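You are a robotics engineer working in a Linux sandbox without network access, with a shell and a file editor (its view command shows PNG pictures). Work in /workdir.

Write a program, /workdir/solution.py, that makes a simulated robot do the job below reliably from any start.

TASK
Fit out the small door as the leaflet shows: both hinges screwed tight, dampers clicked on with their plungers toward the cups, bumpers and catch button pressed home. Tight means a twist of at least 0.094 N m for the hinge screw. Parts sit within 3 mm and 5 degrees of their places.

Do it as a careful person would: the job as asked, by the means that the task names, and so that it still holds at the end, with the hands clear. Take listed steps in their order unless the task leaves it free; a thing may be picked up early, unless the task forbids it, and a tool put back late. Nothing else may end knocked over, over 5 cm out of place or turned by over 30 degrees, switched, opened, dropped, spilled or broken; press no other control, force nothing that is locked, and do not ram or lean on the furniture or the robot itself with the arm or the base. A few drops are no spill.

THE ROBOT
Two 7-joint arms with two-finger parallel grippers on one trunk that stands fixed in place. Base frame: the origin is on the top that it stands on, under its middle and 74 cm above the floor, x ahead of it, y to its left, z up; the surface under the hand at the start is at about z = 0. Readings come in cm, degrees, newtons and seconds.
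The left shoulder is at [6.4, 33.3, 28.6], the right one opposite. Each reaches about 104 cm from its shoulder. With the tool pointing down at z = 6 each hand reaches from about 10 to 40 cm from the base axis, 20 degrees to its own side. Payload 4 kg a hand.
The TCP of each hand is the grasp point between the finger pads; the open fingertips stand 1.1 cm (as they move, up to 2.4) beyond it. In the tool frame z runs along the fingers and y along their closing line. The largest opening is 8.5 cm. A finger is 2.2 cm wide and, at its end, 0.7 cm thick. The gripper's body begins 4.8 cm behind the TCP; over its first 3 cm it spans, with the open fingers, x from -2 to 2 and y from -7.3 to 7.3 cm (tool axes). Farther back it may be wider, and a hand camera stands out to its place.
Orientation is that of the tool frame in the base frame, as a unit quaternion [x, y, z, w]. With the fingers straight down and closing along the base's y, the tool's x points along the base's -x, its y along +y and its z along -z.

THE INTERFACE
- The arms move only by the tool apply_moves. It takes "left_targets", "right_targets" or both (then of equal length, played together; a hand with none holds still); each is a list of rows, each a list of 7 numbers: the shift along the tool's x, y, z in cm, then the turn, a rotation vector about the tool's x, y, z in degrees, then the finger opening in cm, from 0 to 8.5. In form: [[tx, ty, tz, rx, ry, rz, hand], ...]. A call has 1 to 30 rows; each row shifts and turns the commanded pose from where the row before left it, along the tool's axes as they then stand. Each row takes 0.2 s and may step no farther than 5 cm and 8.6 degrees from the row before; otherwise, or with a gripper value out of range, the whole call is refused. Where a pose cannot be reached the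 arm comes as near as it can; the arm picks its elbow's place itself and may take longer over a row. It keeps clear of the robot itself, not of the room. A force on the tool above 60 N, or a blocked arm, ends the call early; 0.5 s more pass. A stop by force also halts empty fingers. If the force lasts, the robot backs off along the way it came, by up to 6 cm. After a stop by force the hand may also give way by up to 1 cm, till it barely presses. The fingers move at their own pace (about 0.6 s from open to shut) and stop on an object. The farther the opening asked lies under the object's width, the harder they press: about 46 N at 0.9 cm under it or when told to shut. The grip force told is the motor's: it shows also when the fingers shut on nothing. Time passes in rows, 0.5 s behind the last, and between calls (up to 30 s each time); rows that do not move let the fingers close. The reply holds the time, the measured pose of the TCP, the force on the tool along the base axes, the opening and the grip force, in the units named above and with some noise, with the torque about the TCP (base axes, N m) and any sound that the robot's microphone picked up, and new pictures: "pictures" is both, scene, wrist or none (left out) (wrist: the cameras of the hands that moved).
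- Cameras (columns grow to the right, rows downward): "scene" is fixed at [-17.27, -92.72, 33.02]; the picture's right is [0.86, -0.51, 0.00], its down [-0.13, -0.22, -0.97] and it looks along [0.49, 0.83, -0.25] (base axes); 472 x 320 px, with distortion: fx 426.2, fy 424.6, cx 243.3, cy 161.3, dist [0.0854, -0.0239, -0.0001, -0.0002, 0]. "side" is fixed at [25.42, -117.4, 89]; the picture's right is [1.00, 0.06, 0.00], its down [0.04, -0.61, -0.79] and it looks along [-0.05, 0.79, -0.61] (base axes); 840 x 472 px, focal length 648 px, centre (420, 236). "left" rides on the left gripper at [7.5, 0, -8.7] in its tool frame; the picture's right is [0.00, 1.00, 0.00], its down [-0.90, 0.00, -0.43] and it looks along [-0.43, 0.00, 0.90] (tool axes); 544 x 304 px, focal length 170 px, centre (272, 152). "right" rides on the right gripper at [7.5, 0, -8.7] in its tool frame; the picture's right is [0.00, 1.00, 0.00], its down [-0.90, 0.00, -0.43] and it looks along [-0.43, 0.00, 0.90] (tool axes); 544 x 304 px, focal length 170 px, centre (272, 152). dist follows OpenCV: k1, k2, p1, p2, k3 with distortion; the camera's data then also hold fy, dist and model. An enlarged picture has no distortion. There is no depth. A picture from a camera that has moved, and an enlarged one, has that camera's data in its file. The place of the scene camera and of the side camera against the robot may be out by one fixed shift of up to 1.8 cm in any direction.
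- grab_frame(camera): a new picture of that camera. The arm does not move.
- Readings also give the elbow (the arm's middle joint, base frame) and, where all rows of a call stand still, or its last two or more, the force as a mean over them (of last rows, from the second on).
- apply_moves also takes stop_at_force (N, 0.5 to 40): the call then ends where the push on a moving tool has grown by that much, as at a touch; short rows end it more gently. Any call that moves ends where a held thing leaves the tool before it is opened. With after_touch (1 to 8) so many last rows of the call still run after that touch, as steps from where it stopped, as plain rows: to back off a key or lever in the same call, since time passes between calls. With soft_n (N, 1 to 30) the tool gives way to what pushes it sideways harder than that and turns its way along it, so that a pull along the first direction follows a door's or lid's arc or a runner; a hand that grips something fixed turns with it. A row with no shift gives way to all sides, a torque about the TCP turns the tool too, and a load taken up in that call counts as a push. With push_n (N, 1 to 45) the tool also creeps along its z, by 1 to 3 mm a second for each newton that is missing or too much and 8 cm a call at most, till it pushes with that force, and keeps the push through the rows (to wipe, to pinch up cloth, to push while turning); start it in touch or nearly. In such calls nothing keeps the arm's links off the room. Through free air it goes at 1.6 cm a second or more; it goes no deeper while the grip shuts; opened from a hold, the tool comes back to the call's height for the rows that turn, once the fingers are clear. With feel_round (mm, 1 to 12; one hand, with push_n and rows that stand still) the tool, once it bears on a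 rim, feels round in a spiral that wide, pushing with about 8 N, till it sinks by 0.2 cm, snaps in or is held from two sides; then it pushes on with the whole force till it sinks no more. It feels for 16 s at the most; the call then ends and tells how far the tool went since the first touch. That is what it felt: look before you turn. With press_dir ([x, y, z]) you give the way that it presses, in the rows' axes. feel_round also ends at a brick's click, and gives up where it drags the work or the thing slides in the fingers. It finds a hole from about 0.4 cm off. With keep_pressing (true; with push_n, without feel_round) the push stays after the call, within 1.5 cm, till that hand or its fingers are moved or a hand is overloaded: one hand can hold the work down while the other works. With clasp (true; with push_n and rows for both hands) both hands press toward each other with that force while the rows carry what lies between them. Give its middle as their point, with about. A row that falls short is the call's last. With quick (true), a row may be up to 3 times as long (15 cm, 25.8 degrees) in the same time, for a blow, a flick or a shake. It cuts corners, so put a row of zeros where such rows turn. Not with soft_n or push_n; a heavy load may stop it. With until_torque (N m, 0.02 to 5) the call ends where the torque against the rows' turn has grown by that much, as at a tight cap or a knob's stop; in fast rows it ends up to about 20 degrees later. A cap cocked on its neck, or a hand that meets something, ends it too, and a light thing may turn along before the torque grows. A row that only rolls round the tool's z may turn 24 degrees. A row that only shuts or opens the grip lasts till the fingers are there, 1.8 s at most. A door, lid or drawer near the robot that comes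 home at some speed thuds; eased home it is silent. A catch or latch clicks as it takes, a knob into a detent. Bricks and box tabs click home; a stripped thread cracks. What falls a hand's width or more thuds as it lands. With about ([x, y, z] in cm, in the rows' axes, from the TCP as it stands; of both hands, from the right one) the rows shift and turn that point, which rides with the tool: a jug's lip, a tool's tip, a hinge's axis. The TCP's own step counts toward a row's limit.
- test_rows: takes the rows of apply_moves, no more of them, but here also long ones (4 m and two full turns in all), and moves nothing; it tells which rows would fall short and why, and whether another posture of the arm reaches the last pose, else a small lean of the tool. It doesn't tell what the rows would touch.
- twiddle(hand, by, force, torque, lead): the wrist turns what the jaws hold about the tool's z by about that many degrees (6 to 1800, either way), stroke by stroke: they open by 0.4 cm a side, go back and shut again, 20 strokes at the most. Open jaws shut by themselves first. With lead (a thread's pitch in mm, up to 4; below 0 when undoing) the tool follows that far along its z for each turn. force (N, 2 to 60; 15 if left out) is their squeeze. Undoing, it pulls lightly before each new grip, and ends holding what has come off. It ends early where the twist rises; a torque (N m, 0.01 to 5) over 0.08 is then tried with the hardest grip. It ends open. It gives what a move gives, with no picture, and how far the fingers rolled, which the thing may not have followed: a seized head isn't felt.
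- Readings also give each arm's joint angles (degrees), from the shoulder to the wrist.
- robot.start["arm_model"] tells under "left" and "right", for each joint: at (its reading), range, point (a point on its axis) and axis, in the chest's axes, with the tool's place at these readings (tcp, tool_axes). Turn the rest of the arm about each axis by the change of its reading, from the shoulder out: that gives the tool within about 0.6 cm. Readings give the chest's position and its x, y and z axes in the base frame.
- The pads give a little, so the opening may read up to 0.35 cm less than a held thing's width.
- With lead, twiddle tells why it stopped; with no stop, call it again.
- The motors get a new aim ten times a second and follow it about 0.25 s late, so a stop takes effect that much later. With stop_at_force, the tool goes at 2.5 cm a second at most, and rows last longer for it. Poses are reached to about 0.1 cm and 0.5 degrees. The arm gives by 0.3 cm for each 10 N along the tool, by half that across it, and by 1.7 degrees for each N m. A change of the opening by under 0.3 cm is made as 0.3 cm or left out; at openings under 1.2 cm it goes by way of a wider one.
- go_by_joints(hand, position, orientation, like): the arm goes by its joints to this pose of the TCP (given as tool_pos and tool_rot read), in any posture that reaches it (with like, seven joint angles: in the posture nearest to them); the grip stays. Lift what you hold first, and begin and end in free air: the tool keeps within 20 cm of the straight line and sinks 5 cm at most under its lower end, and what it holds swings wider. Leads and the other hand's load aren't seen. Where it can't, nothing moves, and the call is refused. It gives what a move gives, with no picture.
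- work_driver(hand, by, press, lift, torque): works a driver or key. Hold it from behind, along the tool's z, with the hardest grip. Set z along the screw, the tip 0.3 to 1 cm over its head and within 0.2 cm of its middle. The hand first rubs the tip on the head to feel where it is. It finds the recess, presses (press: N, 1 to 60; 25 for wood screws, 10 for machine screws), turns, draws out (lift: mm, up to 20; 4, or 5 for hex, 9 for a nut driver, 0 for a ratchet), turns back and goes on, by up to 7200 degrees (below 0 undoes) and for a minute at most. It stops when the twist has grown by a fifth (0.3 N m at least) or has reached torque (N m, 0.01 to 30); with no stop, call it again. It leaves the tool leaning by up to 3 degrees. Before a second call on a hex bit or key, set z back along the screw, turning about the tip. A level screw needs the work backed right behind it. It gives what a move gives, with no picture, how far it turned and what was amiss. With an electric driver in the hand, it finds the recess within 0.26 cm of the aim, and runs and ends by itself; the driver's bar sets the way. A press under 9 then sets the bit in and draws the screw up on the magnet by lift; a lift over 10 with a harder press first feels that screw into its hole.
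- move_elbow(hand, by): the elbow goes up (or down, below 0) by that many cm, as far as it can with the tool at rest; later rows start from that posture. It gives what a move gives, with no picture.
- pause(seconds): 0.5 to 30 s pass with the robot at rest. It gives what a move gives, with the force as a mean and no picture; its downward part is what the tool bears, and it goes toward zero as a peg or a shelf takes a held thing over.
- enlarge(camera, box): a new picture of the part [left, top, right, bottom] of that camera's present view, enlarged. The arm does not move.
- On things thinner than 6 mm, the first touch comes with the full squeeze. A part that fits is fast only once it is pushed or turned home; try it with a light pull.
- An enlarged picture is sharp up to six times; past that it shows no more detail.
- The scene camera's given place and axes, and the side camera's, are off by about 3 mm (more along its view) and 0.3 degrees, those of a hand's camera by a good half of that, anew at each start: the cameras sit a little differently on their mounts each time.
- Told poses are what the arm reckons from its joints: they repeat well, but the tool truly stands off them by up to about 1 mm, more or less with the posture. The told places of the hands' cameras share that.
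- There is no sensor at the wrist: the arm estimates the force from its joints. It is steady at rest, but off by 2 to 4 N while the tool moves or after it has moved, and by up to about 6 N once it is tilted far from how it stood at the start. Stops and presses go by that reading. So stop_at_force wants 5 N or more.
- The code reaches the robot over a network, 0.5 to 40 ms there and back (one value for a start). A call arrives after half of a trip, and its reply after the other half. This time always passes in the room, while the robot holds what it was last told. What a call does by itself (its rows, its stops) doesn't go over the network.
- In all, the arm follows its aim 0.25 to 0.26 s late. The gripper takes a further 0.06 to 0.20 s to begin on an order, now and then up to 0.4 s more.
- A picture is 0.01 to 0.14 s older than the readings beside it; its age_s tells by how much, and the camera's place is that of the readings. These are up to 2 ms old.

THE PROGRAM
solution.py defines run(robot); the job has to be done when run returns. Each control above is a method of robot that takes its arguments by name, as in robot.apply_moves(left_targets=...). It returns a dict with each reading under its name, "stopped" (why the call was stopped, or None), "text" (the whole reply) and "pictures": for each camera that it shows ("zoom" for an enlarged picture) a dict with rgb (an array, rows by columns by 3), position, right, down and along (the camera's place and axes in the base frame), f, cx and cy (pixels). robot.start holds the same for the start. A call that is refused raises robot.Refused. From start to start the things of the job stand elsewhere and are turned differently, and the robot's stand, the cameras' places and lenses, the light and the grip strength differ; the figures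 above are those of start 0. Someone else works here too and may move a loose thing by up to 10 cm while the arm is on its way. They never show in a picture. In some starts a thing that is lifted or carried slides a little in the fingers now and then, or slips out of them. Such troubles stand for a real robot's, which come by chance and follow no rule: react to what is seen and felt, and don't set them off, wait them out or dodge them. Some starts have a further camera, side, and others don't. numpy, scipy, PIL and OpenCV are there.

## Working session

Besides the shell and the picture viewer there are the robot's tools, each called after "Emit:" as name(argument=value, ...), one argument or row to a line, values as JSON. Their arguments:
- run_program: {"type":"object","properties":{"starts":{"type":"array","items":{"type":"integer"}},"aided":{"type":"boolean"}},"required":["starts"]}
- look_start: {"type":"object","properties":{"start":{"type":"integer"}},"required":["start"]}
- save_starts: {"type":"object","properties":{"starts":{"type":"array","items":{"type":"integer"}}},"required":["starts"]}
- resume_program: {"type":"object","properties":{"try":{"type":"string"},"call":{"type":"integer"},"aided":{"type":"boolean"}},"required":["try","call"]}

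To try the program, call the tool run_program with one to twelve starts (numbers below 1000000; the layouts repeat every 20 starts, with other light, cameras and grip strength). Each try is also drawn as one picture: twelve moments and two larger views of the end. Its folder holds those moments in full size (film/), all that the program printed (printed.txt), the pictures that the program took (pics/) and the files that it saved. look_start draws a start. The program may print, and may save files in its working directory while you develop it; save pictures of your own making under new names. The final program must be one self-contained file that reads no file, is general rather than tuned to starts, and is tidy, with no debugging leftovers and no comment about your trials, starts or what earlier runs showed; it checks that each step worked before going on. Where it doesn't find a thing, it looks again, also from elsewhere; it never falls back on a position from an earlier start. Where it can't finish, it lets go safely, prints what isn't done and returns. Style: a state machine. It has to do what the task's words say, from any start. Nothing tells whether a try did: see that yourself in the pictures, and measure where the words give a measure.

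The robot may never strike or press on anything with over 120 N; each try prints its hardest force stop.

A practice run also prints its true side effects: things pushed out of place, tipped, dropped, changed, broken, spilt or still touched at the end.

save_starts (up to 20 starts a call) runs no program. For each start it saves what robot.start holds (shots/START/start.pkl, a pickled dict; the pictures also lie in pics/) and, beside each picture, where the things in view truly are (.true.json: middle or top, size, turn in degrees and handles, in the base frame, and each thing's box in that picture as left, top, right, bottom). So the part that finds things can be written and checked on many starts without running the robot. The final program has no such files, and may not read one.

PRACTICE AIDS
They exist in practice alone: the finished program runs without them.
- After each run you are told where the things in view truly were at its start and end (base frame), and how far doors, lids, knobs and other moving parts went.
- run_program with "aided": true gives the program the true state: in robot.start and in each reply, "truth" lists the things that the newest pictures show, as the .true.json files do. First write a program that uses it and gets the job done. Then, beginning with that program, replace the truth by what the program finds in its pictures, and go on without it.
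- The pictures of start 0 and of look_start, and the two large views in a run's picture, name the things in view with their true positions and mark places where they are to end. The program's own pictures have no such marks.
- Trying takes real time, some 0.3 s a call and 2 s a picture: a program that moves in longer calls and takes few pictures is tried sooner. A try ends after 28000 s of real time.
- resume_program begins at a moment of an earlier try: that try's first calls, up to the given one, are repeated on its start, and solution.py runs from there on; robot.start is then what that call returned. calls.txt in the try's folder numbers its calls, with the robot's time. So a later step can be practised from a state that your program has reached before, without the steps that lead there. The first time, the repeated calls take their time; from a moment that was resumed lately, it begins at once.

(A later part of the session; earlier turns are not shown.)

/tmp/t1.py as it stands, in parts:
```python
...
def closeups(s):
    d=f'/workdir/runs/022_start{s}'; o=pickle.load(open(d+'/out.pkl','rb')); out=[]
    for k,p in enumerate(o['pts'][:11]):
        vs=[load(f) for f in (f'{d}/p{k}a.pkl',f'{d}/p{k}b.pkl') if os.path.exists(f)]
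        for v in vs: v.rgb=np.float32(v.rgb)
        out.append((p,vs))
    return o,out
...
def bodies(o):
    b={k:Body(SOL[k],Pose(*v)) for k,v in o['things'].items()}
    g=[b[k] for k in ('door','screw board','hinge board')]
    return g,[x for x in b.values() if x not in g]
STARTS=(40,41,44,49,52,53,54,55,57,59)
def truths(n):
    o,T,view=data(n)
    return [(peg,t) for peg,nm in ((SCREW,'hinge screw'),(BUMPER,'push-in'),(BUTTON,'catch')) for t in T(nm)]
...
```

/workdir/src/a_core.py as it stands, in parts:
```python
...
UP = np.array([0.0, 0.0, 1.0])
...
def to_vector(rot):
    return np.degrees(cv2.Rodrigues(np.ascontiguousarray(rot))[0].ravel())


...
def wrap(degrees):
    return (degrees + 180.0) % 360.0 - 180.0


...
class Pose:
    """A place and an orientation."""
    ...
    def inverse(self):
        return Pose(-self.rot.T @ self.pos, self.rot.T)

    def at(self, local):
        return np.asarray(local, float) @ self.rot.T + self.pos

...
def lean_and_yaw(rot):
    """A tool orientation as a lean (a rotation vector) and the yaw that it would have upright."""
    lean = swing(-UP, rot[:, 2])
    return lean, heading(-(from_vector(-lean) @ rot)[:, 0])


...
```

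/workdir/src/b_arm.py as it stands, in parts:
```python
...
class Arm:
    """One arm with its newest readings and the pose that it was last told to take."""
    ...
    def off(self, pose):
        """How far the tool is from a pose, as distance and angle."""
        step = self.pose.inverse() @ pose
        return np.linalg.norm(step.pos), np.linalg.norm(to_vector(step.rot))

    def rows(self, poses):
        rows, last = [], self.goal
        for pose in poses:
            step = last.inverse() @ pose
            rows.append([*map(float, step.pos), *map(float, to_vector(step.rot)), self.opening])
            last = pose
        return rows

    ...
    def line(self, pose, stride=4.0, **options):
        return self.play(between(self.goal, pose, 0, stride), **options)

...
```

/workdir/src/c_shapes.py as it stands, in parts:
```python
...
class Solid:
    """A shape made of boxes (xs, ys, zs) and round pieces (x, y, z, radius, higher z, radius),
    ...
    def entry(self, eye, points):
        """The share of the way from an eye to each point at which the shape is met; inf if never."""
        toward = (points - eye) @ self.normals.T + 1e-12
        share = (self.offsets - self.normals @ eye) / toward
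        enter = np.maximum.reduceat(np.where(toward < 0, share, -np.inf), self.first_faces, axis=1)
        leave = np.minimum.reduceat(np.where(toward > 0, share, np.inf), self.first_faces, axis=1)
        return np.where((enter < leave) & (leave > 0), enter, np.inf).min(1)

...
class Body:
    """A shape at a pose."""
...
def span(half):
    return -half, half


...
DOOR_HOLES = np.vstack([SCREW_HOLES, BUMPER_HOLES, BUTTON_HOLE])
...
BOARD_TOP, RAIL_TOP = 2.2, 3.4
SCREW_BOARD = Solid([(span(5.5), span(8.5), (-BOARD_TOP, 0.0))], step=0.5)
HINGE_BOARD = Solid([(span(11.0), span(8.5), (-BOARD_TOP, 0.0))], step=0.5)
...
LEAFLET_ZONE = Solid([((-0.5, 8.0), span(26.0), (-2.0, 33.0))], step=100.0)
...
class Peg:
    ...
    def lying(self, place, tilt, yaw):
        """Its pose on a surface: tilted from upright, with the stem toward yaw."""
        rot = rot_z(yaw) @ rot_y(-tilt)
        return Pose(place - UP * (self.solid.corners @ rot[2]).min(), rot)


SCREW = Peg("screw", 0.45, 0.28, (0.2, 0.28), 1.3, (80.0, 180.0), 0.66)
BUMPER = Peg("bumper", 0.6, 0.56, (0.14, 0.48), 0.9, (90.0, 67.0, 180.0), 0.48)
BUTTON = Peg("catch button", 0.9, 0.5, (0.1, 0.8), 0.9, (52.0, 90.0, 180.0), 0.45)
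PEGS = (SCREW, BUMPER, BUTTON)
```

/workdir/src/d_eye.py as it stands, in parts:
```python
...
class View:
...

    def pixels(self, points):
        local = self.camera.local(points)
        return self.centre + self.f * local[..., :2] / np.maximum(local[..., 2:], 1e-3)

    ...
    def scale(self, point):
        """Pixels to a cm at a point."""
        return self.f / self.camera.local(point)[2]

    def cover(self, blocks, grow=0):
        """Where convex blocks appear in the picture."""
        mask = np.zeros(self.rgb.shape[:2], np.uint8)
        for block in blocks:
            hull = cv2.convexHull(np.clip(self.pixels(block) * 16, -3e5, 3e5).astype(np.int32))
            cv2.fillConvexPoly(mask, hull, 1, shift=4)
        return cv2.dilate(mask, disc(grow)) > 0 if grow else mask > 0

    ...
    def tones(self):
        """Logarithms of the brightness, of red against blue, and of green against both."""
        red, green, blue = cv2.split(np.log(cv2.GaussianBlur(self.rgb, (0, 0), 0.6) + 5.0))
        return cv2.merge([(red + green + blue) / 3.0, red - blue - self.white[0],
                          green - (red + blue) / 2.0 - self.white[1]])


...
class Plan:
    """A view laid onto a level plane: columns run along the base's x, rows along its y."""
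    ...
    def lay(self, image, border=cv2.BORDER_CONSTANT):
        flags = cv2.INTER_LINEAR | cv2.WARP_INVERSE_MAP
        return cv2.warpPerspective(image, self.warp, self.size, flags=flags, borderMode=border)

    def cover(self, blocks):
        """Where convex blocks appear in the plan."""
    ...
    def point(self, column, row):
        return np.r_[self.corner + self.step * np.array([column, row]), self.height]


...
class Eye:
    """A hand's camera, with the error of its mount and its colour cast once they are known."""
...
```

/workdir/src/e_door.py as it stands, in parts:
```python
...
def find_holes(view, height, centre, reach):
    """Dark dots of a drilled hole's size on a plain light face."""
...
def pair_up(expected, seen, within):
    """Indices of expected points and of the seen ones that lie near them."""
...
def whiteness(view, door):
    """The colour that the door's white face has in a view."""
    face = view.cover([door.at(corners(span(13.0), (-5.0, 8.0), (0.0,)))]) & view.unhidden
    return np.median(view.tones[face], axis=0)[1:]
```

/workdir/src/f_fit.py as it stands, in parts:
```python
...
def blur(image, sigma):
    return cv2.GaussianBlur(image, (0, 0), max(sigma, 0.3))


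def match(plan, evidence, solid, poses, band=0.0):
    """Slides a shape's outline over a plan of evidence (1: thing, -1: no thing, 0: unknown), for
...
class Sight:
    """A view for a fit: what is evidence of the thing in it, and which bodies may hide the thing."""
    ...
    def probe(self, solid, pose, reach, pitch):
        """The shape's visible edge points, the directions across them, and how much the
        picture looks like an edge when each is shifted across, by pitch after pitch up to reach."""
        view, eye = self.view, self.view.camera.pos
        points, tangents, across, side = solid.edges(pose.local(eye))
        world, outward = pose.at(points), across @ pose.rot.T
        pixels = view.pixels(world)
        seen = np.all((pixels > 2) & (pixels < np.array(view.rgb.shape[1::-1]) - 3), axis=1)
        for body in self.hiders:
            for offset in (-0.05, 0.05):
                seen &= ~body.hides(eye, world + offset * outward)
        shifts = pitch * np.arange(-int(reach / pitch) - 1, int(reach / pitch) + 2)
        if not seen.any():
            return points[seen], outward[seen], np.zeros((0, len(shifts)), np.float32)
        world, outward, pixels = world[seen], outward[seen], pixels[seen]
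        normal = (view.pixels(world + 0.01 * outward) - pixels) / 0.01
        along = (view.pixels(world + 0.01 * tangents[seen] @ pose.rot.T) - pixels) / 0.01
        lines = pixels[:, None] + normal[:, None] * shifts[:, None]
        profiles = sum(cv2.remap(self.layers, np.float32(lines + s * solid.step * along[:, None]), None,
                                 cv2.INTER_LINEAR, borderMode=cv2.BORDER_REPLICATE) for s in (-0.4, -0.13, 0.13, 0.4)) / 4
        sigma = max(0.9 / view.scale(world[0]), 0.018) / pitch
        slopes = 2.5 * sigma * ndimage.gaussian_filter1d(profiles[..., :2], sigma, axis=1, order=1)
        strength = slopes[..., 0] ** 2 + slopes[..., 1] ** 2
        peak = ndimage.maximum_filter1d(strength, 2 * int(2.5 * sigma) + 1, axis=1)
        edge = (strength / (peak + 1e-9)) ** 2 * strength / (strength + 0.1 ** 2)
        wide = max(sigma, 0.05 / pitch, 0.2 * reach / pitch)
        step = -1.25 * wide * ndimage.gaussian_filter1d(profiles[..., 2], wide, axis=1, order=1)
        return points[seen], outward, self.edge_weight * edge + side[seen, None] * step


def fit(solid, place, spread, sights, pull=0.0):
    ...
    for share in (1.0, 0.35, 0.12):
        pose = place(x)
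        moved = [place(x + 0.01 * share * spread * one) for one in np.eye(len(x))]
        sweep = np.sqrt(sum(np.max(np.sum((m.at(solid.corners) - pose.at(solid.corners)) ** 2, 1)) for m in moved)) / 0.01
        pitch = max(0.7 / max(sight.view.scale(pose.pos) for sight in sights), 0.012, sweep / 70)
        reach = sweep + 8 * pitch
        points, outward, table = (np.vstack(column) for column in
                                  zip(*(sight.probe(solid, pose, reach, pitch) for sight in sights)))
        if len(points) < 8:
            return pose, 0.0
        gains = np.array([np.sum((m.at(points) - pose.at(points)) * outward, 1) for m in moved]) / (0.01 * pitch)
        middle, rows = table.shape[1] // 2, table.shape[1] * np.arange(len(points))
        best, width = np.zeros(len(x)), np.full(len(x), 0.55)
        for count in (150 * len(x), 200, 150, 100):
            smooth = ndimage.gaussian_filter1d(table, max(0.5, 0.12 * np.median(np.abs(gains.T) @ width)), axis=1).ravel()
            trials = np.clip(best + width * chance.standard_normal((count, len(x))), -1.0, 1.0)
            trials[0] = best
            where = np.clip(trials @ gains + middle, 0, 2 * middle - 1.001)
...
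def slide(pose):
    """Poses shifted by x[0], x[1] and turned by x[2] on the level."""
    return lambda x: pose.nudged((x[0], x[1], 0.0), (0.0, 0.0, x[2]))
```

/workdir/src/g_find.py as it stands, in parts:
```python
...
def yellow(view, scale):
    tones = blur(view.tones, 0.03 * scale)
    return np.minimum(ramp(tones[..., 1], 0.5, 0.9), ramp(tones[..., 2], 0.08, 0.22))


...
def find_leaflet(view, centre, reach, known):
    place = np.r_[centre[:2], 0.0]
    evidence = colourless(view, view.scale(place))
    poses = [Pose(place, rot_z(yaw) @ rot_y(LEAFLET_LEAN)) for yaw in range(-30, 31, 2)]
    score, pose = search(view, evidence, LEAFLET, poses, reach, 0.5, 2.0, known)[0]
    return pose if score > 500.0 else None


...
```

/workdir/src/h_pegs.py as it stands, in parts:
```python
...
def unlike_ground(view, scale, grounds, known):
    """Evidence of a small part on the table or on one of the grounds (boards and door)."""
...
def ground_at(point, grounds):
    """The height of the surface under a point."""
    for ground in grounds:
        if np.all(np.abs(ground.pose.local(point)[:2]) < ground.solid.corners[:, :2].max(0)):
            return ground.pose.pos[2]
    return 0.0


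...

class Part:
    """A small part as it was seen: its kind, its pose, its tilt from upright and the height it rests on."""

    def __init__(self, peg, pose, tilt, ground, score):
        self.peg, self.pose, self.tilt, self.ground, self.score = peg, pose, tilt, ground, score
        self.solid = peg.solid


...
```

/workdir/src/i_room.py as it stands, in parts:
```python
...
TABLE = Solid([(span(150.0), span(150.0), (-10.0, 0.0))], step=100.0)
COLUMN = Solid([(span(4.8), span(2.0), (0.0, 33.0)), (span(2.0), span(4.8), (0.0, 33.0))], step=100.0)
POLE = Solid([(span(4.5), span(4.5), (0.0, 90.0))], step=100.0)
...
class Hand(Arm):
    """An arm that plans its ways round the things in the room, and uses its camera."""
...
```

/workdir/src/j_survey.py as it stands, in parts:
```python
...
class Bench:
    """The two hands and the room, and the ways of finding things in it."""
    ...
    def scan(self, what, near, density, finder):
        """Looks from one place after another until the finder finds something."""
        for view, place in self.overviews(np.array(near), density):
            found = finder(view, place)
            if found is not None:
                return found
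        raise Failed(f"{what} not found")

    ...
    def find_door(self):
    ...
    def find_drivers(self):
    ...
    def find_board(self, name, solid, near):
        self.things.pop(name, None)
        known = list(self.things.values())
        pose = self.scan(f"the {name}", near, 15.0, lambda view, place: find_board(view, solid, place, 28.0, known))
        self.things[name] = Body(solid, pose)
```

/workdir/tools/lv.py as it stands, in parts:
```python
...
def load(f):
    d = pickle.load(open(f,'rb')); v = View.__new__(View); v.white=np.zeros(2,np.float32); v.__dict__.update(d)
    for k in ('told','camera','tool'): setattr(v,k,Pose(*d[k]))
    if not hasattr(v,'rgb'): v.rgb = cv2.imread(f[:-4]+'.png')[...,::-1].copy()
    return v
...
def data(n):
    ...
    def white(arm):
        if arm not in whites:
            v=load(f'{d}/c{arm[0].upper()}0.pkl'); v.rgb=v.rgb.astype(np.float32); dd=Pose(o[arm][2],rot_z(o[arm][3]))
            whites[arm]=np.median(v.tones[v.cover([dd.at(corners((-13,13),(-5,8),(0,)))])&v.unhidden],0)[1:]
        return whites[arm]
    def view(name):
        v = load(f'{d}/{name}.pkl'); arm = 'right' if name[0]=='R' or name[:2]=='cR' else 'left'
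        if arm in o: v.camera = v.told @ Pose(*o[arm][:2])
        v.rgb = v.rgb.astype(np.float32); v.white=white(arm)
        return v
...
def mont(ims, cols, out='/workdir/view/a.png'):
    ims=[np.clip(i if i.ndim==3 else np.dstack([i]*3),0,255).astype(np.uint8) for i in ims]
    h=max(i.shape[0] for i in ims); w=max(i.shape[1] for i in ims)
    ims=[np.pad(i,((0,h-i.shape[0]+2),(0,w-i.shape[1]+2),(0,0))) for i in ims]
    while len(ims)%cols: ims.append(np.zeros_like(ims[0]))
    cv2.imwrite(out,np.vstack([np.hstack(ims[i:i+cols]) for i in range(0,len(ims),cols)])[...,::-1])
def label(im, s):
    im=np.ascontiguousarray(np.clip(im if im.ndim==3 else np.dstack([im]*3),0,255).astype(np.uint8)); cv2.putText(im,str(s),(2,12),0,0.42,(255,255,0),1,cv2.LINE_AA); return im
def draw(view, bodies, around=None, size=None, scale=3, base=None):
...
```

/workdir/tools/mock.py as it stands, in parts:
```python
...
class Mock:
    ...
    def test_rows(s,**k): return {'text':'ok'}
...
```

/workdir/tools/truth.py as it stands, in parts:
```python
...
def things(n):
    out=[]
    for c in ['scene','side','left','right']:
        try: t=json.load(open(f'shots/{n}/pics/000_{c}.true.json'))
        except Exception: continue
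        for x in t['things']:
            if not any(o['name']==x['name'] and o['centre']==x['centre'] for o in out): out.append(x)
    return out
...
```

View /workdir/view/a.png

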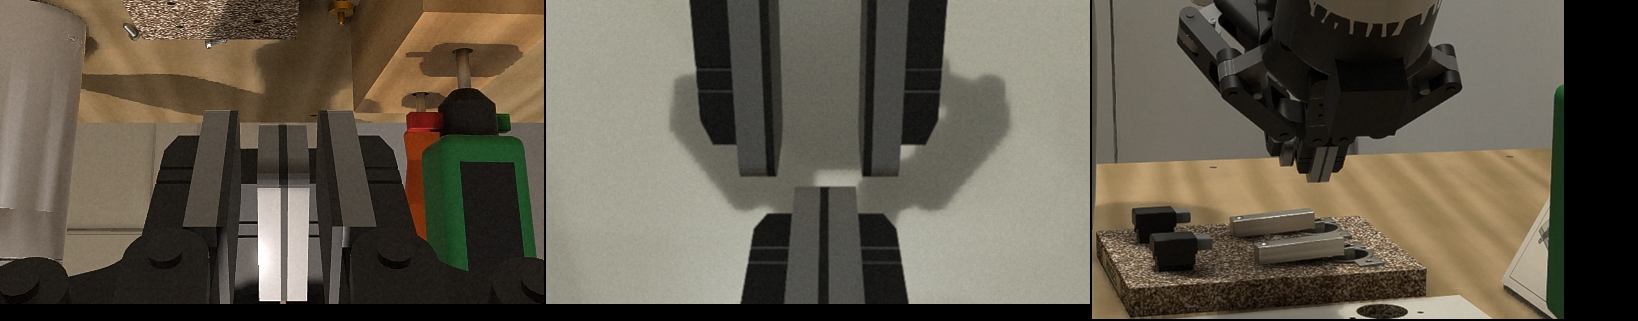

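```bash
cd /workdir; python3 - <<'E'
import re
s=open('src/f_fit.py').read()
s=s.replace('''        shifts = pitch * np.arange(-int(reach / pitch) - 1, int(reach / pitch) + 2)
        if not seen.any():
            return points[seen], outward[seen], np.zeros((0, len(shifts)), np.float32)
        world, outward, pixels = world[seen], outward[seen], pixels[seen]
        normal = (view.pixels(world + 0.01 * outward) - pixels) / 0.01
''','''        shifts = pitch * np.arange(-int(reach / pitch) - 1, int(reach / pitch) + 2)
        table = np.full((len(points), len(shifts)), 0.25, np.float32)      # what a hidden edge counts
        if not seen.any():
            return points, outward, table
        world, pixels = world[seen], pixels[seen]
        normal = (view.pixels(world + 0.01 * outward[seen]) - pixels) / 0.01
''').replace('''        return points[seen], outward, self.edge_weight * edge + side[seen, None] * step
''','''        table[seen] = self.edge_weight * edge + side[seen, None] * step
        return points, outward, table
''').replace('''        if len(points) < 8:
''','''        if np.count_nonzero(np.ptp(table, axis=1)) < 8:
''').replace("The shape's visible edge points","The shape's edge points")
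open('src/f_fit.py','w').write(s)
s=open('src/h_pegs.py').read()
s=s[:s.index('class Part:')]+'''class Part(Body):
    """A small part at rest, tilted so far from upright on a ground of some height."""

    def __init__(self, peg, pose, tilt, ground):
        super().__init__(peg.solid if tilt else peg.cap, pose)
        self.peg, self.tilt, self.ground = peg, tilt, ground
        self.tried = []

    def fit(self, sight, reach, angle):
        """Moves it to where a picture shows it, and tells how well it fits there."""
        self.pose, score = fit(self.solid, slide(self.pose), (reach, reach, angle if self.tilt % 180 else 0.1), [sight])
        return score


def sight_of(view, point, grounds, known):
    """A view made ready for fitting a small part that rests at a point."""
    evidence = unlike_ground(view, view.scale(point), grounds, known)
    return Sight(view, evidence, known + [ground for ground in grounds if ground.pose.pos[2] > point[2] + 0.1])


def identify(views, point, grounds, known):
    """The readings (score, part) of what two views show at a point, best first."""
    sights = [sight_of(view, point, grounds, known) for view in views]
    plan = Plan(views[0], point[2] + 0.5, point, 2.4, 0.06)
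    laid = plan.lay(blur(sights[0].layers[..., 2], 0.02 * views[0].scale(point)))
    brass = [yellow(view, view.scale(point)) > 0.0 for view in views]
    readings = []
    for peg in PEGS:
        for tilt in peg.rests + ((0.0,) if point[2] == BOARD_TOP else ()):
            poses = [peg.lying(point, tilt, yaw) for yaw in range(0, 360, 12 if tilt % 180 else 360)]
            found = match(plan, laid, peg.solid if tilt else peg.cap, poses if tilt else [Pose(point + peg.stands * UP)], 0.12)
            for _, pose in found[:1] + [entry for entry in found if abs(wrap(entry[1].yaw - found[0][1].yaw)) > 70][:1]:
                part = Part(peg, pose, tilt, point[2])
                edges = [part.fit(sights[0], 0.3, 16.0)]
                twins = [part] + [Part(peg, part.pose, tilt, point[2]) for _ in sights[1:]]
                edges += [twin.fit(sight, 0.25, 5.0) for twin, sight in zip(twins[1:], sights[1:])]
                masks = [view.cover(twin.blocks) & view.unhidden for view, twin in zip(views, twins)]
                areas = [sight.layers[mask, 2].sum() / sight.view.scale(point) ** 2 for sight, mask in zip(sights, masks)]
                gold = max(is_brass[mask].mean() if mask.any() else 0.0 for is_brass, mask in zip(brass, masks))
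                readings.append((np.mean(edges), np.mean(areas), gold, part))
    return readings
'''
open('src/h_pegs.py','w').write(s)
E
cat > /tmp/t2.py <<'E'
exec(open('/tmp/t1.py').read())
out=[]
for s in map(int,sys.argv[1:]):
    o,cs=closeups(s); g,known=bodies(o); tr=truths(s-40)
    for k,(p,vs) in enumerate(cs):
        if not vs: continue
        p[2]=ground_at(p,g)
        c=identify(vs,p,g,known)
        peg,t=min(tr,key=lambda e:np.linalg.norm(np.array(e[1]['centre'][:2])-p[:2])); d=np.linalg.norm(np.array(t['centre'][:2])-p[:2])
        out.append((s,k,d,peg.name,t,[(a,b,gd,pt.peg.name,pt.tilt,pt.pose.at([0,0,(pt.peg.top-pt.peg.tip)/2])) for a,b,gd,pt in c]))
pickle.dump(out,open(f'/tmp/id{sys.argv[1]}.pkl','wb'))
E
time (python3 /tmp/t2.py 40 41 44 49 52 & python3 /tmp/t2.py 53 54 55 57 59; wait)
cat > /tmp/t4.py <<'E'
import pickle, numpy as np
np.set_printoptions(precision=2, suppress=True)
D=pickle.load(open('/tmp/id40.pkl','rb'))+pickle.load(open('/tmp/id53.pkl','rb'))
for s,k,d,name,t,c in D:
    c=[e for e in c if (e[2]>0.3)==(e[3][0]=='c')]
    m=max(0.7,max(e[1] for e in c))
    c=sorted([(e[0]+0.5*e[1]/m+0.1*(e[4]==0),)+e for e in c],key=lambda e:-e[0]); b=c[0]
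    ok=d>1.2 or (name==b[4] and abs(t['tilt']-b[5])<12 and np.linalg.norm((b[6]-t['centre'])[:2])<0.35)
    if d>1.2 or not ok or b[0]<0.95 or b[0]-c[1][0]<0.08:
        print(s,k,(f"{name[:6]} {t['tilt']}" if d<1.2 else '-').ljust(11),' | '.join(f'{e[4][:3]} {e[5]:.0f} {e[0]:.2f} e{e[1]:.2f} a{e[2]:.1f} g{e[3]:.1f}' for e in c[:2]),'' if ok else '<<<')
print(len(D))
E
python3 /tmp/t4.py
```

```text
40 0 -           bum 180 0.27 e0.28 a-0.0 g0.0 | bum 90 0.26 e0.27 a-0.0 g0.0 
40 1 -           bum 90 0.30 e0.32 a-0.0 g0.0 | bum 67 0.29 e0.29 a0.0 g0.0 
40 2 -           scr 80 0.58 e0.50 a0.1 g0.0 | scr 80 0.56 e0.46 a0.1 g0.0 
40 3 -           bum 67 0.51 e0.45 a0.1 g0.0 | bum 67 0.49 e0.44 a0.1 g0.0 
40 4 catch  0    cat 0 1.48 e0.88 a0.9 g1.0 | cat 180 1.48 e0.99 a0.9 g1.0 
40 8 screw 80    scr 180 -0.25 e0.03 a-0.4 g0.0 | scr 80 -0.35 e0.09 a-0.6 g0.0 <<<
40 9 screw 80    scr 80 0.76 e0.63 a0.2 g0.0 | scr 80 0.43 e0.41 a0.0 g0.0 
40 10 screw 80    scr 80 0.94 e0.74 a0.3 g0.0 | scr 80 0.61 e0.46 a0.2 g0.0 
41 0 -           scr 80 -0.12 e0.26 a-0.5 g0.0 | scr 80 -0.18 e0.18 a-0.5 g0.0 
41 4 screw 80    scr 80 0.91 e0.73 a0.2 g0.0 | scr 80 0.55 e0.46 a0.1 g0.0 
41 6 screw 80    scr 80 0.64 e0.54 a0.1 g0.0 | scr 80 0.39 e0.41 a-0.0 g0.0 
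41 7 screw 80    scr 80 0.63 e0.52 a0.2 g0.0 | scr 80 0.56 e0.49 a0.1 g0.0 
41 8 -           cat 52 1.50 e1.00 a2.5 g1.0 | cat 90 1.05 e0.62 a2.1 g1.0 
44 0 -           scr 80 0.19 e0.27 a-0.1 g0.0 | scr 80 0.17 e0.29 a-0.2 g0.0 
44 1 -           scr 180 -0.43 e0.08 a-0.7 g0.0 | scr 80 -0.50 e0.08 a-0.8 g0.0 
44 4 screw 80    scr 80 0.83 e0.73 a0.1 g0.0 | scr 80 0.45 e0.45 a0.0 g0.0 
44 8 screw 80    scr 80 0.86 e0.63 a0.3 g0.0 | scr 80 0.58 e0.49 a0.1 g0.0 
44 9 -           cat 180 1.28 e0.78 a1.6 g1.0 | cat 90 0.96 e0.54 a1.3 g0.9 
44 10 -           scr 80 0.09 e0.26 a-0.2 g0.0 | scr 80 0.03 e0.27 a-0.3 g0.0 
49 2 screw 80    scr 80 0.83 e0.72 a0.1 g0.0 | scr 80 0.40 e0.42 a-0.0 g0.0 
49 4 screw 80    scr 80 0.74 e0.70 a0.1 g0.0 | scr 80 0.30 e0.41 a-0.2 g0.0 
49 5 screw 80    scr 80 0.84 e0.75 a0.1 g0.0 | scr 80 0.33 e0.39 a-0.1 g0.0 
49 6 screw 80    scr 80 0.73 e0.67 a0.1 g0.0 | scr 80 0.50 e0.49 a0.0 g0.0 
49 7 -           scr 80 0.07 e0.14 a-0.1 g0.0 | scr 80 0.07 e0.13 a-0.1 g0.0 
49 8 -           scr 80 -0.17 e0.16 a-0.5 g0.0 | scr 180 -0.21 e0.13 a-0.5 g0.0 
52 0 -           scr 180 -0.15 e0.22 a-0.5 g0.0 | scr 80 -0.17 e0.23 a-0.6 g0.0 
52 2 catch  0    cat 0 1.51 e0.91 a1.0 g1.0 | cat 180 1.49 e1.00 a1.0 g1.0 
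52 6 screw 79    scr 80 0.80 e0.70 a0.1 g0.0 | scr 80 0.44 e0.48 a-0.0 g0.0 
52 7 screw 80    scr 80 0.83 e0.74 a0.1 g0.0 | scr 80 0.41 e0.44 a-0.0 g0.0 
53 0 -           bum 180 0.12 e0.18 a-0.1 g0.0 | scr 80 0.11 e0.28 a-0.2 g0.0 
53 7 screw 80    scr 80 0.85 e0.72 a0.2 g0.0 | scr 80 0.54 e0.51 a0.1 g0.0 
54 3 screw 80    scr 80 0.74 e0.62 a0.2 g0.0 | scr 80 0.50 e0.47 a0.0 g0.0 
54 4 screw 80    scr 80 0.79 e0.65 a0.2 g0.0 | scr 80 0.57 e0.47 a0.1 g0.0 
54 5 screw 80    scr 80 0.87 e0.72 a0.2 g0.0 | scr 80 0.45 e0.40 a0.1 g0.0 
54 6 screw 80    scr 80 0.93 e0.74 a0.3 g0.0 | scr 80 0.46 e0.43 a0.0 g0.0 
55 5 screw 80    scr 80 0.78 e0.62 a0.2 g0.0 | scr 80 0.50 e0.44 a0.1 g0.0 
55 6 screw 80    scr 80 0.88 e0.69 a0.3 g0.0 | scr 80 0.57 e0.50 a0.1 g0.0 
57 5 screw 80    scr 80 0.75 e0.67 a0.1 g0.0 | scr 80 0.39 e0.44 a-0.1 g0.0 
57 6 -           scr 80 -0.03 e0.30 a-0.5 g0.0 | scr 80 -0.04 e0.29 a-0.5 g0.0 
59 0 -           scr 80 0.07 e0.25 a-0.3 g0.0 | scr 80 0.04 e0.18 a-0.2 g0.0 
59 4 screw 80    scr 80 0.90 e0.70 a0.3 g0.0 | scr 80 0.50 e0.46 a0.0 g0.0 
59 5 screw 80    scr 80 0.51 e0.46 a0.1 g0.0 | scr 80 0.49 e0.47 a0.0 g0.0 
86
real	0m25.744s
user	0m47.184s
sys	0m0.345s
```

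```bash
cd /workdir; cat > /tmp/t5.py <<'E'
exec(open('/tmp/t1.py').read())
ims=[]
for s,k in ((40,2),(40,3),(41,6),(41,7),(59,5),(49,6),(57,5),(52,6),(40,9),(55,5),(54,3),(49,7)):
    o,cs=closeups(s); g,known=bodies(o); p,vs=cs[k]
    for v in vs:
        ims.append(label(draw(v,[],p+[0,0,.4],1.6,130),f'{s}.{k}'))
        ims.append(draw(v,[],p+[0,0,.4],1.6,130,unlike_ground(v,v.scale(p),g,known)))
        w=v.tones[...,1]; ims.append(draw(v,[],p+[0,0,.4],1.6,130,np.clip(4*(np.median(w)-w),-1.2,1.2)))
mont(ims,12)
E
python3 /tmp/t5.py
```

```text
(no output)
```

View /workdir/view/a.png

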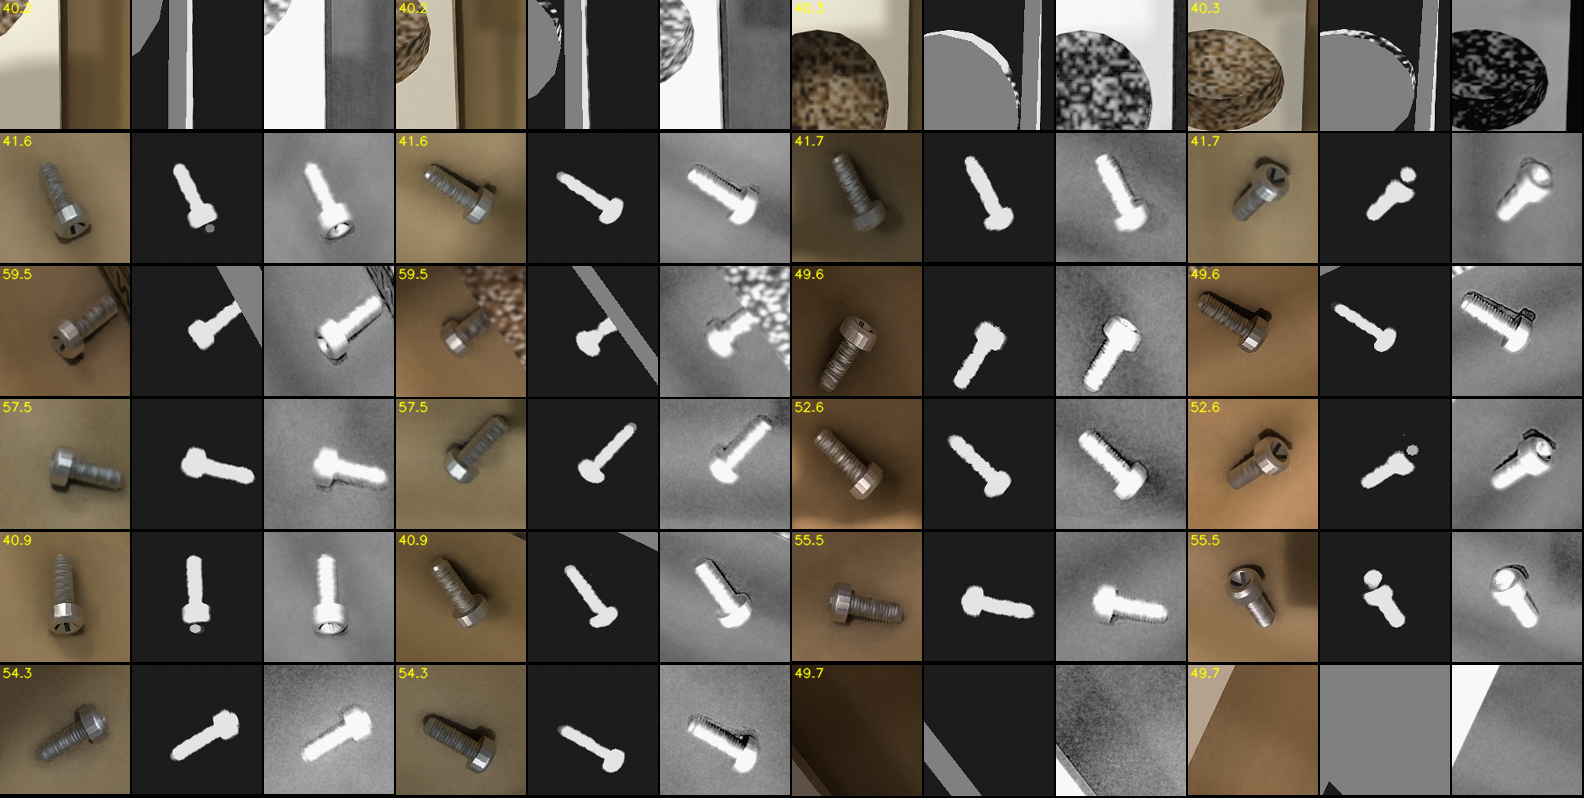

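```bash
cd /workdir; cat > /tmp/t6.py <<'E'
exec(open('/tmp/t1.py').read())
for s in STARTS:
    o,cs=closeups(s); oo,T,view=data(s-40); t=T('small door')[0]; d=Pose(*o['things']['door'])
    v=cs[0][1][0]; m=v.told.inverse()@v.camera
    v=load(f'/workdir/runs/022_start{s}/o2.pkl'); v.rgb=np.float32(v.rgb); h=find_holes(v,1.9,d.pos,20); a,b=pair_up(d.at(DOOR_HOLES),h,0.9)
    print(s,(d.pos-t['centre'])[:2],round(wrap(d.yaw-t['yaw']),1),'mount',m.pos,to_vector(m.rot),(h[b]-d.at(DOOR_HOLES)[a])[:,:2].round(2).tolist()[:4])
E
python3 /tmp/t6.py
```

```text
40 [ 0.03 -0.01] -1.3 mount [ 0.07 -0.06 -0.26] [-0.02  0.16  0.07] [[0.39, 0.26], [0.25, 0.25], [-0.12, 0.23], [0.46, -0.26]]
41 [-0.04  0.12] -0.2 mount [ 0.02 -0.02  0.08] [-0.23 -0.01  0.23] [[0.17, -0.26], [0.19, -0.23], [0.2, -0.23], [0.18, -0.19]]
44 [ 0.02 -0.08] -0.1 mount [0.08 0.17 0.09] [ 0.1  -0.08  0.02] [[0.05, 0.13], [0.06, 0.15]]
49 [ 0.06 -0.04] 0.8 mount [-0.  -0.1  0.1] [ 0.02  0.15 -0.26] [[-0.01, 0.24], [-0.03, 0.24], [-0.08, 0.25], [-0.1, 0.25]]
52 [-0.05 -0.02] 0.5 mount [-0.   -0.07  0.04] [-0.07  0.31 -0.46] [[0.15, 0.0], [0.15, -0.0], [0.16, -0.03], [0.17, -0.04]]
53 [ 0.06 -0.03] -0.4 mount [0.09 0.07 0.16] [ 0.05 -0.08  0.11] [[-0.01, -0.04], [-0.01, -0.02], [-0.05, -0.01]]
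54 [ 0.08 -0.  ] -1.0 mount [0.19 0.12 0.34] [-0.15  0.01  0.01] [[-0.17, -0.32], [-0.16, -0.26], [-0.12, -0.09], [-0.11, -0.02]]
55 [-0.1  0.1] 0.5 mount [ 0.12 -0.09  0.11] [-0.11 -0.23 -0.04] [[0.32, -0.34], [0.46, -0.27]]
57 [ 0.07 -0.04] -0.2 mount [-0.04  0.    0.22] [-0.14  0.09 -0.2 ] [[-0.03, -0.04], [-0.03, -0.03]]
59 [0.06 0.16] -0.2 mount [ 0.   -0.03  0.16] [-0.11 -0.22  0.42] [[0.11, -0.14], [0.12, -0.14], [0.14, -0.13], [0.11, -0.08]]
```

```bash
cd /workdir; ls runs/022_start40/pics | head -40 | tr '\n' ' '; cat runs/022_start40/pics/$(ls runs/022_start40/pics | grep json | sed -n 12p); sed -n 1,75p runs/022_start40/calls.txt | awk '{printf "%s:%s ",$1,substr($4,1,5)}'
```

```text
000_left.json 000_left.png 000_right.json 000_right.png 000_scene.json 000_scene.png 000_side.json 000_side.png 008_zoom.json 008_zoom.png 009_zoom.json 009_zoom.png 010_zoom.json 010_zoom.png 011_zoom.json 011_zoom.png 016_zoom.json 016_zoom.png 020_zoom.json 020_zoom.png 023_zoom.json 023_zoom.png 027_zoom.json 027_zoom.png 028_zoom.json 028_zoom.png 032_zoom.json 032_zoom.png 036_zoom.json 036_zoom.png 037_zoom.json 037_zoom.png 041_zoom.json 041_zoom.png 042_zoom.json 042_zoom.png 048_zoom.json 048_zoom.png 053_zoom.json 053_zoom.png {"position": [32.66, -13.23, 39.38], "right": [-0.9618, -0.2738, -0.0027], "down": [-0.2484, 0.8687, 0.4287], "along": [-0.1149, 0.413, -0.9034], "f": 488.3, "cx": 241.6, "cy": 436.3, "age_s": 0.021}1:apply 2:apply 3:go_by 4:go_by 5:pause 6:enlar 7:enlar 8:enlar 9:enlar 10:go_by 11:go_by 12:pause 13:enlar 14:go_by 15:pause 16:enlar 17:go_by 18:pause 19:enlar 20:go_by 21:pause 22:enlar 23:enlar 24:go_by 25:pause 26:enlar 27:go_by 28:pause 29:enlar 30:enlar 31:go_by 32:pause 33:enlar 34:enlar 35:go_by 36:go_by 37:pause 38:enlar 39:test_ 40:apply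 41:pause 42:enlar 43:enlar 44:test_ 45:apply 46:pause 47:enlar 48:go_by 49:pause 50:enlar 51:enlar 52:go_by 53:pause 54:enlar 55:enlar 56:enlar 57:enlar 58:enlar 59:enlar 60:go_by 61:go_by 62:pause 63:enlar 64:go_by 65:pause 66:enlar 67:go_by 68:pause 69:enlar 70:go_by 71:pause 72:enlar 73:enlar 74:enlar 75:enlar 
```

```bash
cd /workdir; cat >> src/j_survey.py <<'E'

    def survey(self):
        """Finds the things that stand on the table, and calibrates both cameras."""
        for hand in self.hands:
            hand.line(Pose(np.r_[hand.goal.pos[:2], max(31.0, hand.goal.pos[2])], hand.goal.rot))
        self.things["unknown"] = Body(UNKNOWN, Pose(np.zeros(3)))
        view = self.find_door()
        self.left.eye.white = view.white + whiteness(view, self.things["door"].pose)
        door = [self.things["door"]]
        leaflet = find_leaflet(view.balanced(self.left.eye.white), (50.0, 0.0), 40.0, door)
        leaflet = leaflet or self.scan("the leaflet", (35.0, 0.0), 8.0, lambda v, place: find_leaflet(v, place, 45.0, door))
        self.things["leaflet"] = Body(LEAFLET_ZONE, leaflet)
        self.find_drivers()
        del self.things["unknown"]
        self.calibrate(self.right)
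        self.calibrate(self.left)
        self.find_board("hinge board", HINGE_BOARD, (35.0, 28.0))
        self.find_drivers()
        self.find_board("screw board", SCREW_BOARD, (26.0, -28.0))
E
python3 - <<'E'
s=open('/workdir/src/i_room.py').read()
s=s.replace('''COLUMN = ''','''UNKNOWN = Solid([((12.0, 80.0), span(80.0), (0.0, 27.0))], step=100.0)
COLUMN = ''',1)
open('/workdir/src/i_room.py','w').write(s)
s=open('/workdir/src/d_eye.py').read()
s=s.replace('''    def pixels(self, points):''','''    def balanced(self, white):
        """The same view with another colour taken for white."""
        self.white = white
        self.__dict__.pop("tones", None)
        return self

    def pixels(self, points):''',1)
open('/workdir/src/d_eye.py','w').write(s)
E
cat > tools/dbg.py <<'E'


import pickle, time, io, os, traceback
np.set_printoptions(precision=2, suppress=True, linewidth=170)
_log = open('log.txt','w')
def log(*a):
    print(f'[{CLOCK[0]} {CLOCK[1]:.0f}s]', *a, file=_log, flush=True)
CLOCK = [0, 0.0]
class Counted:
    def __init__(s, robot): s._r, s.start, s.Refused = robot, robot.start, robot.Refused
    def __getattr__(s, name):
        def call(**k):
            try: r = getattr(s._r, name)(**k)
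            except s._r.Refused as e:
                CLOCK[0] += 1; log('  REFUSED', name, str(e)[:160]); raise
            CLOCK[0] += 1; CLOCK[1] = r.get('t', CLOCK[1]) or CLOCK[1]
            for l in r['text'].split('\n'):
                if l.startswith('heard'): log('  ', l)
            return r
        return call
def save(name, pic):
    cv2.imwrite(name+'.png', pic['rgb'][..., ::-1])
def fixed_zoom(robot, cam, P, k, name):
    pic = robot.start['pictures'].get(cam) or robot.grab_frame(camera=cam)['pictures'][cam]
    H, W = pic['rgb'].shape[:2]
    d = np.asarray(P, float) - pic['position']; z = d @ pic['along']
    u, v = pic['cx'] + pic['f']*(d @ pic['right'])/z, pic['cy'] + pic['f']*(d @ pic['down'])/z
    w, h = W/k, H/k
    l = float(np.clip(u-w/2, 0, W-w)); t = float(np.clip(v-h/2, 0, H-h))
    save(name, robot.enlarge(camera=cam, box=[l, t, l+w, t+h])['pictures']['zoom'])
def keep(name, view):
    cv2.imwrite(name+'.png', np.clip(view.rgb[..., ::-1]+0.5,0,255).astype(np.uint8)); pickle.dump({k: v for k, v in view.__dict__.items() if k in ('f','centre','gap','white')} | dict(told=(view.told.pos, view.told.rot), camera=(view.camera.pos, view.camera.rot), tool=(view.tool.pos, view.tool.rot)), open(name+'.pkl', 'wb'))
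def say(A, tag):
    r = A.reply; extra = [l for l in r['text'].split('\n') if not any(l.startswith(k) for k in ('t:', 'chest', 'left_', 'right_', 'left joints', 'right joints', 'truth'))]
    log(tag, A.pose.pos, 'F', A.force, 'gap', A.gap, [e[:110] for e in extra] or '')

# checkpoints: constants and classes are stored by name
_G = globals()
def _names():
    return {id(v): k for k, v in _G.items() if isinstance(v, (Solid, Peg, type)) and getattr(v, '__module__', '') == _G['__name__']} | {id(getattr(p, a)): f'{n}.{a}' for n, p in (('SCREW', SCREW), ('BUMPER', BUMPER), ('BUTTON', BUTTON)) for a in ('solid', 'cap')}
def checkpoint(B, name):
    names = _names()
    class P(pickle.Pickler):
        def persistent_id(s, o): return 'robot' if isinstance(o, Counted) else names.get(id(o))
        def reducer_override(s, o):
            if type(o).__module__ == _G['__name__'] and not isinstance(o, type): return (object.__new__, (type(o),), o.__dict__)
            return NotImplemented
    for h in B.hands: h.reply = {k: v for k, v in h.reply.items() if k != 'pictures'}
    with open(f'ck_{name}.pkl', 'wb') as f: P(f).dump((B, list(CLOCK), B.robot.start))
    log('CHECKPOINT', name)
def restore(robot, path):
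    class U(pickle.Unpickler):
        def persistent_load(s, k): return robot if k == 'robot' else eval(k, _G)
    B, CLOCK[:], robot.start = U(open(path, 'rb')).load()
    return B

_wr = Arm.would_reach
def _would(self, poses):
    some = [poses[round(k)] for k in np.linspace(0, len(poses) - 1, min(len(poses), 30))]
    t = self.robot.test_rows(**{f"{self.name}_targets": self.rows(some)})["text"]
    if 'short' in t: log('  SHORT', self.goal.pos, '->', poses[-1].pos, *lean_and_yaw(poses[-1].rot), self.joints, len(poses), t[:200])
    return 'short' not in t
Arm.would_reach = _would
_wt = Hand.way_to
def _way(self, goal):
    t=time.process_time(); p=_wt(self, goal); t=time.process_time()-t
    if p is None or t>1.5: log('  way', self.name, self.goal.pos, '->', goal.pos, lean_and_yaw(goal.rot)[0], round(lean_and_yaw(goal.rot)[1]), p and len(p), f'{t:.1f}s')
    return p
Hand.way_to = _way
_pl = Arm.play
def _play(self, poses, **o):
    g0 = self.goal
    ok = _pl(self, poses, **o)
    if not ok and not o: log('  HELD', self.name, g0.pos, '->', poses[-1].pos, 'at', self.pose.pos, np.array(self.off(poses[-1])), self.reply['stopped'], self.joints, self.force)
    return ok
Arm.play = _play
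_lk = Eye.look
def _look(self, *a, **k):
    v = _lk(self, *a, **k); v.name = f'v{CLOCK[0]:04d}'; keep(v.name, v); return v
Eye.look = _look
E
cat > tools/e13.py <<'E'

_cal = calibrate
def calibrate(views, door):
    m, d, miss = _cal(views, door)
    log('calib', [v.name for v in views], m.pos, to_vector(m.rot), d.pos, round(d.yaw,2), round(miss,3))
    return m, d, miss
def run(robot):
    robot = Counted(robot); B = Bench(robot); B.survey(); checkpoint(B, 'survey')
E
tools/mk tools/e13.py
```

```text
(no output)
```

Emit:
run_program(
  starts=[40,54,55],
)

```text
start 40: the program ran to its end; ended at 129 s after 74 calls; force stops 0; side effects: none; picture: runs/024_start40/film.png
truly, at the start (base frame, cm): small door middle [30.7, -7.3, 1.0], turned 90.0 degrees; soft-close hinge middle [37.8, 22.1, 2.4], turned -90.0 degrees; soft-close hinge middle [37.8, 13.7, 2.4], turned -90.0 degrees; clip-on damper middle [27.8, 22.1, 3.7], turned -90.0 degrees; clip-on damper middle [27.8, 13.7, 3.7], turned -90.0 degrees; hinge screw middle [21.0, -51.3, 0.3], turned 180.0 degrees; hinge screw middle [16.1, -40.6, 0.3], turned 175.0 degrees; hinge screw middle [17.2, -44.6, 0.3], turned 119.0 degrees; push-in bumper middle [28.1, -47.3, 0.6], turned 173.0 degrees; catch button middle [28.8, -42.5, 2.3], turned -90.0 degrees; cross screwdriver middle [41.0, -46.0, 10.1], turned -104.0 degrees; electric cross screwdriver middle [42.9, -37.7, 15.9], turned -104.0 degrees; door leaflet middle [61.7, -15.9, 13.3], turned -88.0 degrees; way bar (green end pushed in: it drives in; red: o middle [42.4, -37.5, 10.8], slid to 0.5 (shut -0.5, open 0.5); tool block middle [42.0, -41.7, 3.5], turned -104.0 degrees; electric cross screwdriver shaft middle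 [43.0, -37.6, 5.5], turned to 0.0 degrees (shut 0.0, open 360.0)
truly, at the end (base frame, cm): small door middle [30.7, -7.3, 1.0], turned 90.0 degrees; soft-close hinge middle [37.8, 22.1, 2.4], turned -90.0 degrees; soft-close hinge middle [37.8, 13.7, 2.4], turned -90.0 degrees; clip-on damper middle [27.8, 22.1, 3.7], turned -90.0 degrees; clip-on damper middle [27.8, 13.7, 3.7], turned -90.0 degrees; hinge screw middle [23.5, -31.5, 2.3], turned -90.0 degrees; hinge screw middle [21.0, -51.3, 0.3], turned 180.0 degrees; hinge screw middle [16.1, -40.6, 0.3], turned 175.0 degrees; hinge screw middle [17.2, -44.6, 0.3], turned 119.0 degrees; push-in bumper middle [28.1, -47.3, 0.6], turned 173.0 degrees; push-in bumper middle [26.9, -28.1, 0.6], turned -40.0 degrees; catch button middle [28.8, -42.5, 2.3], turned -90.0 degrees; electric cross screwdriver middle [42.9, -37.7, 15.9], turned -104.0 degrees; way bar (green end pushed in: it drives in; red: o middle [42.4, -37.5, 10.8], slid to 0.5 (shut -0.5, open 0.5); cross screwdriver middle [41.0, -46.0, 10.1], turned -104.0 degrees; screw board middle [26.0, -37.5, 1.1], turned -90.0 degrees
truly, parts that move: way bar (green end pushed in: it drives in; red: o slides from -5 (shut) to 5 (open) mm: 5 at the start, 5 to 5 on the way, 5 at the end; electric cross screwdriver shaft turns from 0 (shut) to 360 (open) degrees: 0 at the start, 0 to 0 on the way, 0 at the end

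start 54: the program ran to its end; ended at 113 s after 62 calls; force stops 0; side effects: none; picture: runs/024_start54/film.png
truly, at the start (base frame, cm): small door middle [31.1, -2.2, 1.0], turned 1.0 degrees; soft-close hinge middle [35.8, 26.5, 2.4], turned -86.0 degrees; soft-close hinge middle [36.4, 18.1, 2.4], turned -86.0 degrees; clip-on damper middle [25.8, 25.8, 3.7], turned -86.0 degrees; clip-on damper middle [26.3, 17.4, 3.7], turned -86.0 degrees; hinge screw middle [17.0, -43.6, 0.3], turned -58.0 degrees; hinge screw middle [24.0, -45.7, 0.3], turned -4.0 degrees; push-in bumper middle [29.0, -23.0, 0.6], turned -168.0 degrees; push-in bumper middle [32.1, -28.5, 0.8], turned 51.0 degrees; catch button middle [32.5, -40.7, 0.6], turned -169.0 degrees; electric cross screwdriver middle [40.2, -26.7, 15.9], turned -97.0 degrees; cross screwdriver middle [39.3, -35.2, 10.1], turned -97.0 degrees; way bar (green end pushed in: it drives in; red: o middle [39.8, -26.6, 10.8], slid to 0.5 (shut -0.5, open 0.5); electric cross screwdriver shaft middle [40.3, -26.6, 5.5], turned to 0.0 degrees (shut 0.0, open 360.0); door leaflet middle [60.9, -1.5, 13.3], turned -86.0 degrees; tool block middle [39.8, -30.8, 3.5], turned -97.0 degrees
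truly, at the end (base frame, cm): small door middle [31.1, -2.2, 1.0], turned 1.0 degrees; soft-close hinge middle [35.8, 26.5, 2.4], turned -86.0 degrees; soft-close hinge middle [36.4, 18.1, 2.4], turned -86.0 degrees; clip-on damper middle [25.8, 25.8, 3.7], turned -86.0 degrees; clip-on damper middle [26.3, 17.4, 3.7], turned -86.0 degrees; hinge screw middle [17.0, -43.6, 0.3], turned -58.0 degrees; hinge screw middle [24.0, -45.7, 0.3], turned -4.0 degrees; hinge screw middle [17.8, -28.1, 0.3], turned -87.0 degrees; hinge screw middle [19.6, -35.0, 0.3], turned -65.0 degrees; push-in bumper middle [29.0, -23.0, 0.6], turned -168.0 degrees; push-in bumper middle [32.1, -28.5, 0.8], turned 51.0 degrees; catch button middle [32.5, -40.7, 0.6], turned -169.0 degrees; electric cross screwdriver middle [40.2, -26.7, 15.9], turned -97.0 degrees; cross screwdriver middle [39.3, -35.2, 10.1], turned -97.0 degrees; way bar (green end pushed in: it drives in; red: o middle [39.8, -26.6, 10.8], slid to 0.5 (shut -0.5, open 0.5); electric cross screwdriver shaft middle [40.3, -26.6, 5.5], turned to 0.0 degrees (shut 0.0, open 360.0)
truly, parts that move: way bar (green end pushed in: it drives in; red: o slides from -5 (shut) to 5 (open) mm: 5 at the start, 5 to 5 on the way, 5 at the end; electric cross screwdriver shaft turns from 0 (shut) to 360 (open) degrees: 0 at the start, 0 to 0 on the way, 0 at the end

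start 55: the program ran to its end; ended at 114 s after 61 calls; force stops 0; side effects: none; picture: runs/024_start55/film.png
truly, at the start (base frame, cm): small door middle [20.2, 5.8, 1.0], turned 92.0 degrees; soft-close hinge middle [31.2, 37.5, 2.4], turned -93.0 degrees; soft-close hinge middle [30.8, 29.1, 2.4], turned -93.0 degrees; clip-on damper middle [21.2, 38.1, 3.7], turned -93.0 degrees; clip-on damper middle [20.8, 29.7, 3.7], turned -93.0 degrees; hinge screw middle [11.1, -24.0, 0.3], turned 176.0 degrees; hinge screw middle [13.4, -27.0, 0.3], turned -60.0 degrees; hinge screw middle [11.3, -19.9, 0.3], turned 148.0 degrees; hinge screw middle [18.3, -29.0, 2.3], turned -92.0 degrees; push-in bumper middle [18.9, -12.9, 0.6], turned 166.0 degrees; push-in bumper middle [23.8, -23.2, 2.3], turned -92.0 degrees; catch button middle [29.9, -23.6, 0.8], turned 166.0 degrees; electric cross screwdriver middle [35.2, -18.0, 15.9], turned -97.0 degrees; way bar (green end pushed in: it drives in; red: o middle [34.8, -17.9, 10.8], slid to 0.5 (shut -0.5, open 0.5); cross screwdriver middle [34.2, -26.5, 10.1], turned -97.0 degrees; electric cross screwdriver shaft middle [35.3, -17.9, 5.5], turned to 0.0 degrees (shut 0.0, open 360.0)
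truly, at the end (base frame, cm): small door middle [20.2, 5.8, 1.0], turned 92.0 degrees; soft-close hinge middle [31.2, 37.5, 2.4], turned -93.0 degrees; soft-close hinge middle [30.8, 29.1, 2.4], turned -93.0 degrees; clip-on damper middle [21.2, 38.1, 3.7], turned -93.0 degrees; clip-on damper middle [20.8, 29.7, 3.7], turned -93.0 degrees; hinge screw middle [11.1, -24.0, 0.3], turned 176.0 degrees; hinge screw middle [13.4, -27.0, 0.3], turned -60.0 degrees; hinge screw middle [11.3, -19.9, 0.3], turned 148.0 degrees; hinge screw middle [18.3, -29.0, 2.3], turned -92.0 degrees; push-in bumper middle [18.9, -12.9, 0.6], turned 166.0 degrees; push-in bumper middle [23.8, -23.2, 2.3], turned -92.0 degrees; catch button middle [29.9, -23.6, 0.8], turned 166.0 degrees; electric cross screwdriver middle [35.2, -18.0, 15.9], turned -97.0 degrees; cross screwdriver middle [34.2, -26.5, 10.1], turned -97.0 degrees; way bar (green end pushed in: it drives in; red: o middle [34.8, -17.9, 10.8], slid to 0.5 (shut -0.5, open 0.5); electric cross screwdriver shaft middle [35.3, -17.9, 5.5], turned to 0.0 degrees (shut 0.0, open 360.0)
truly, parts that move: way bar (green end pushed in: it drives in; red: o slides from -5 (shut) to 5 (open) mm: 5 at the start, 5 to 5 on the way, 5 at the end; electric cross screwdriver shaft turns from 0 (shut) to 360 (open) degrees: 0 at the start, 0 to 0 on the way, 0 at the end
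```

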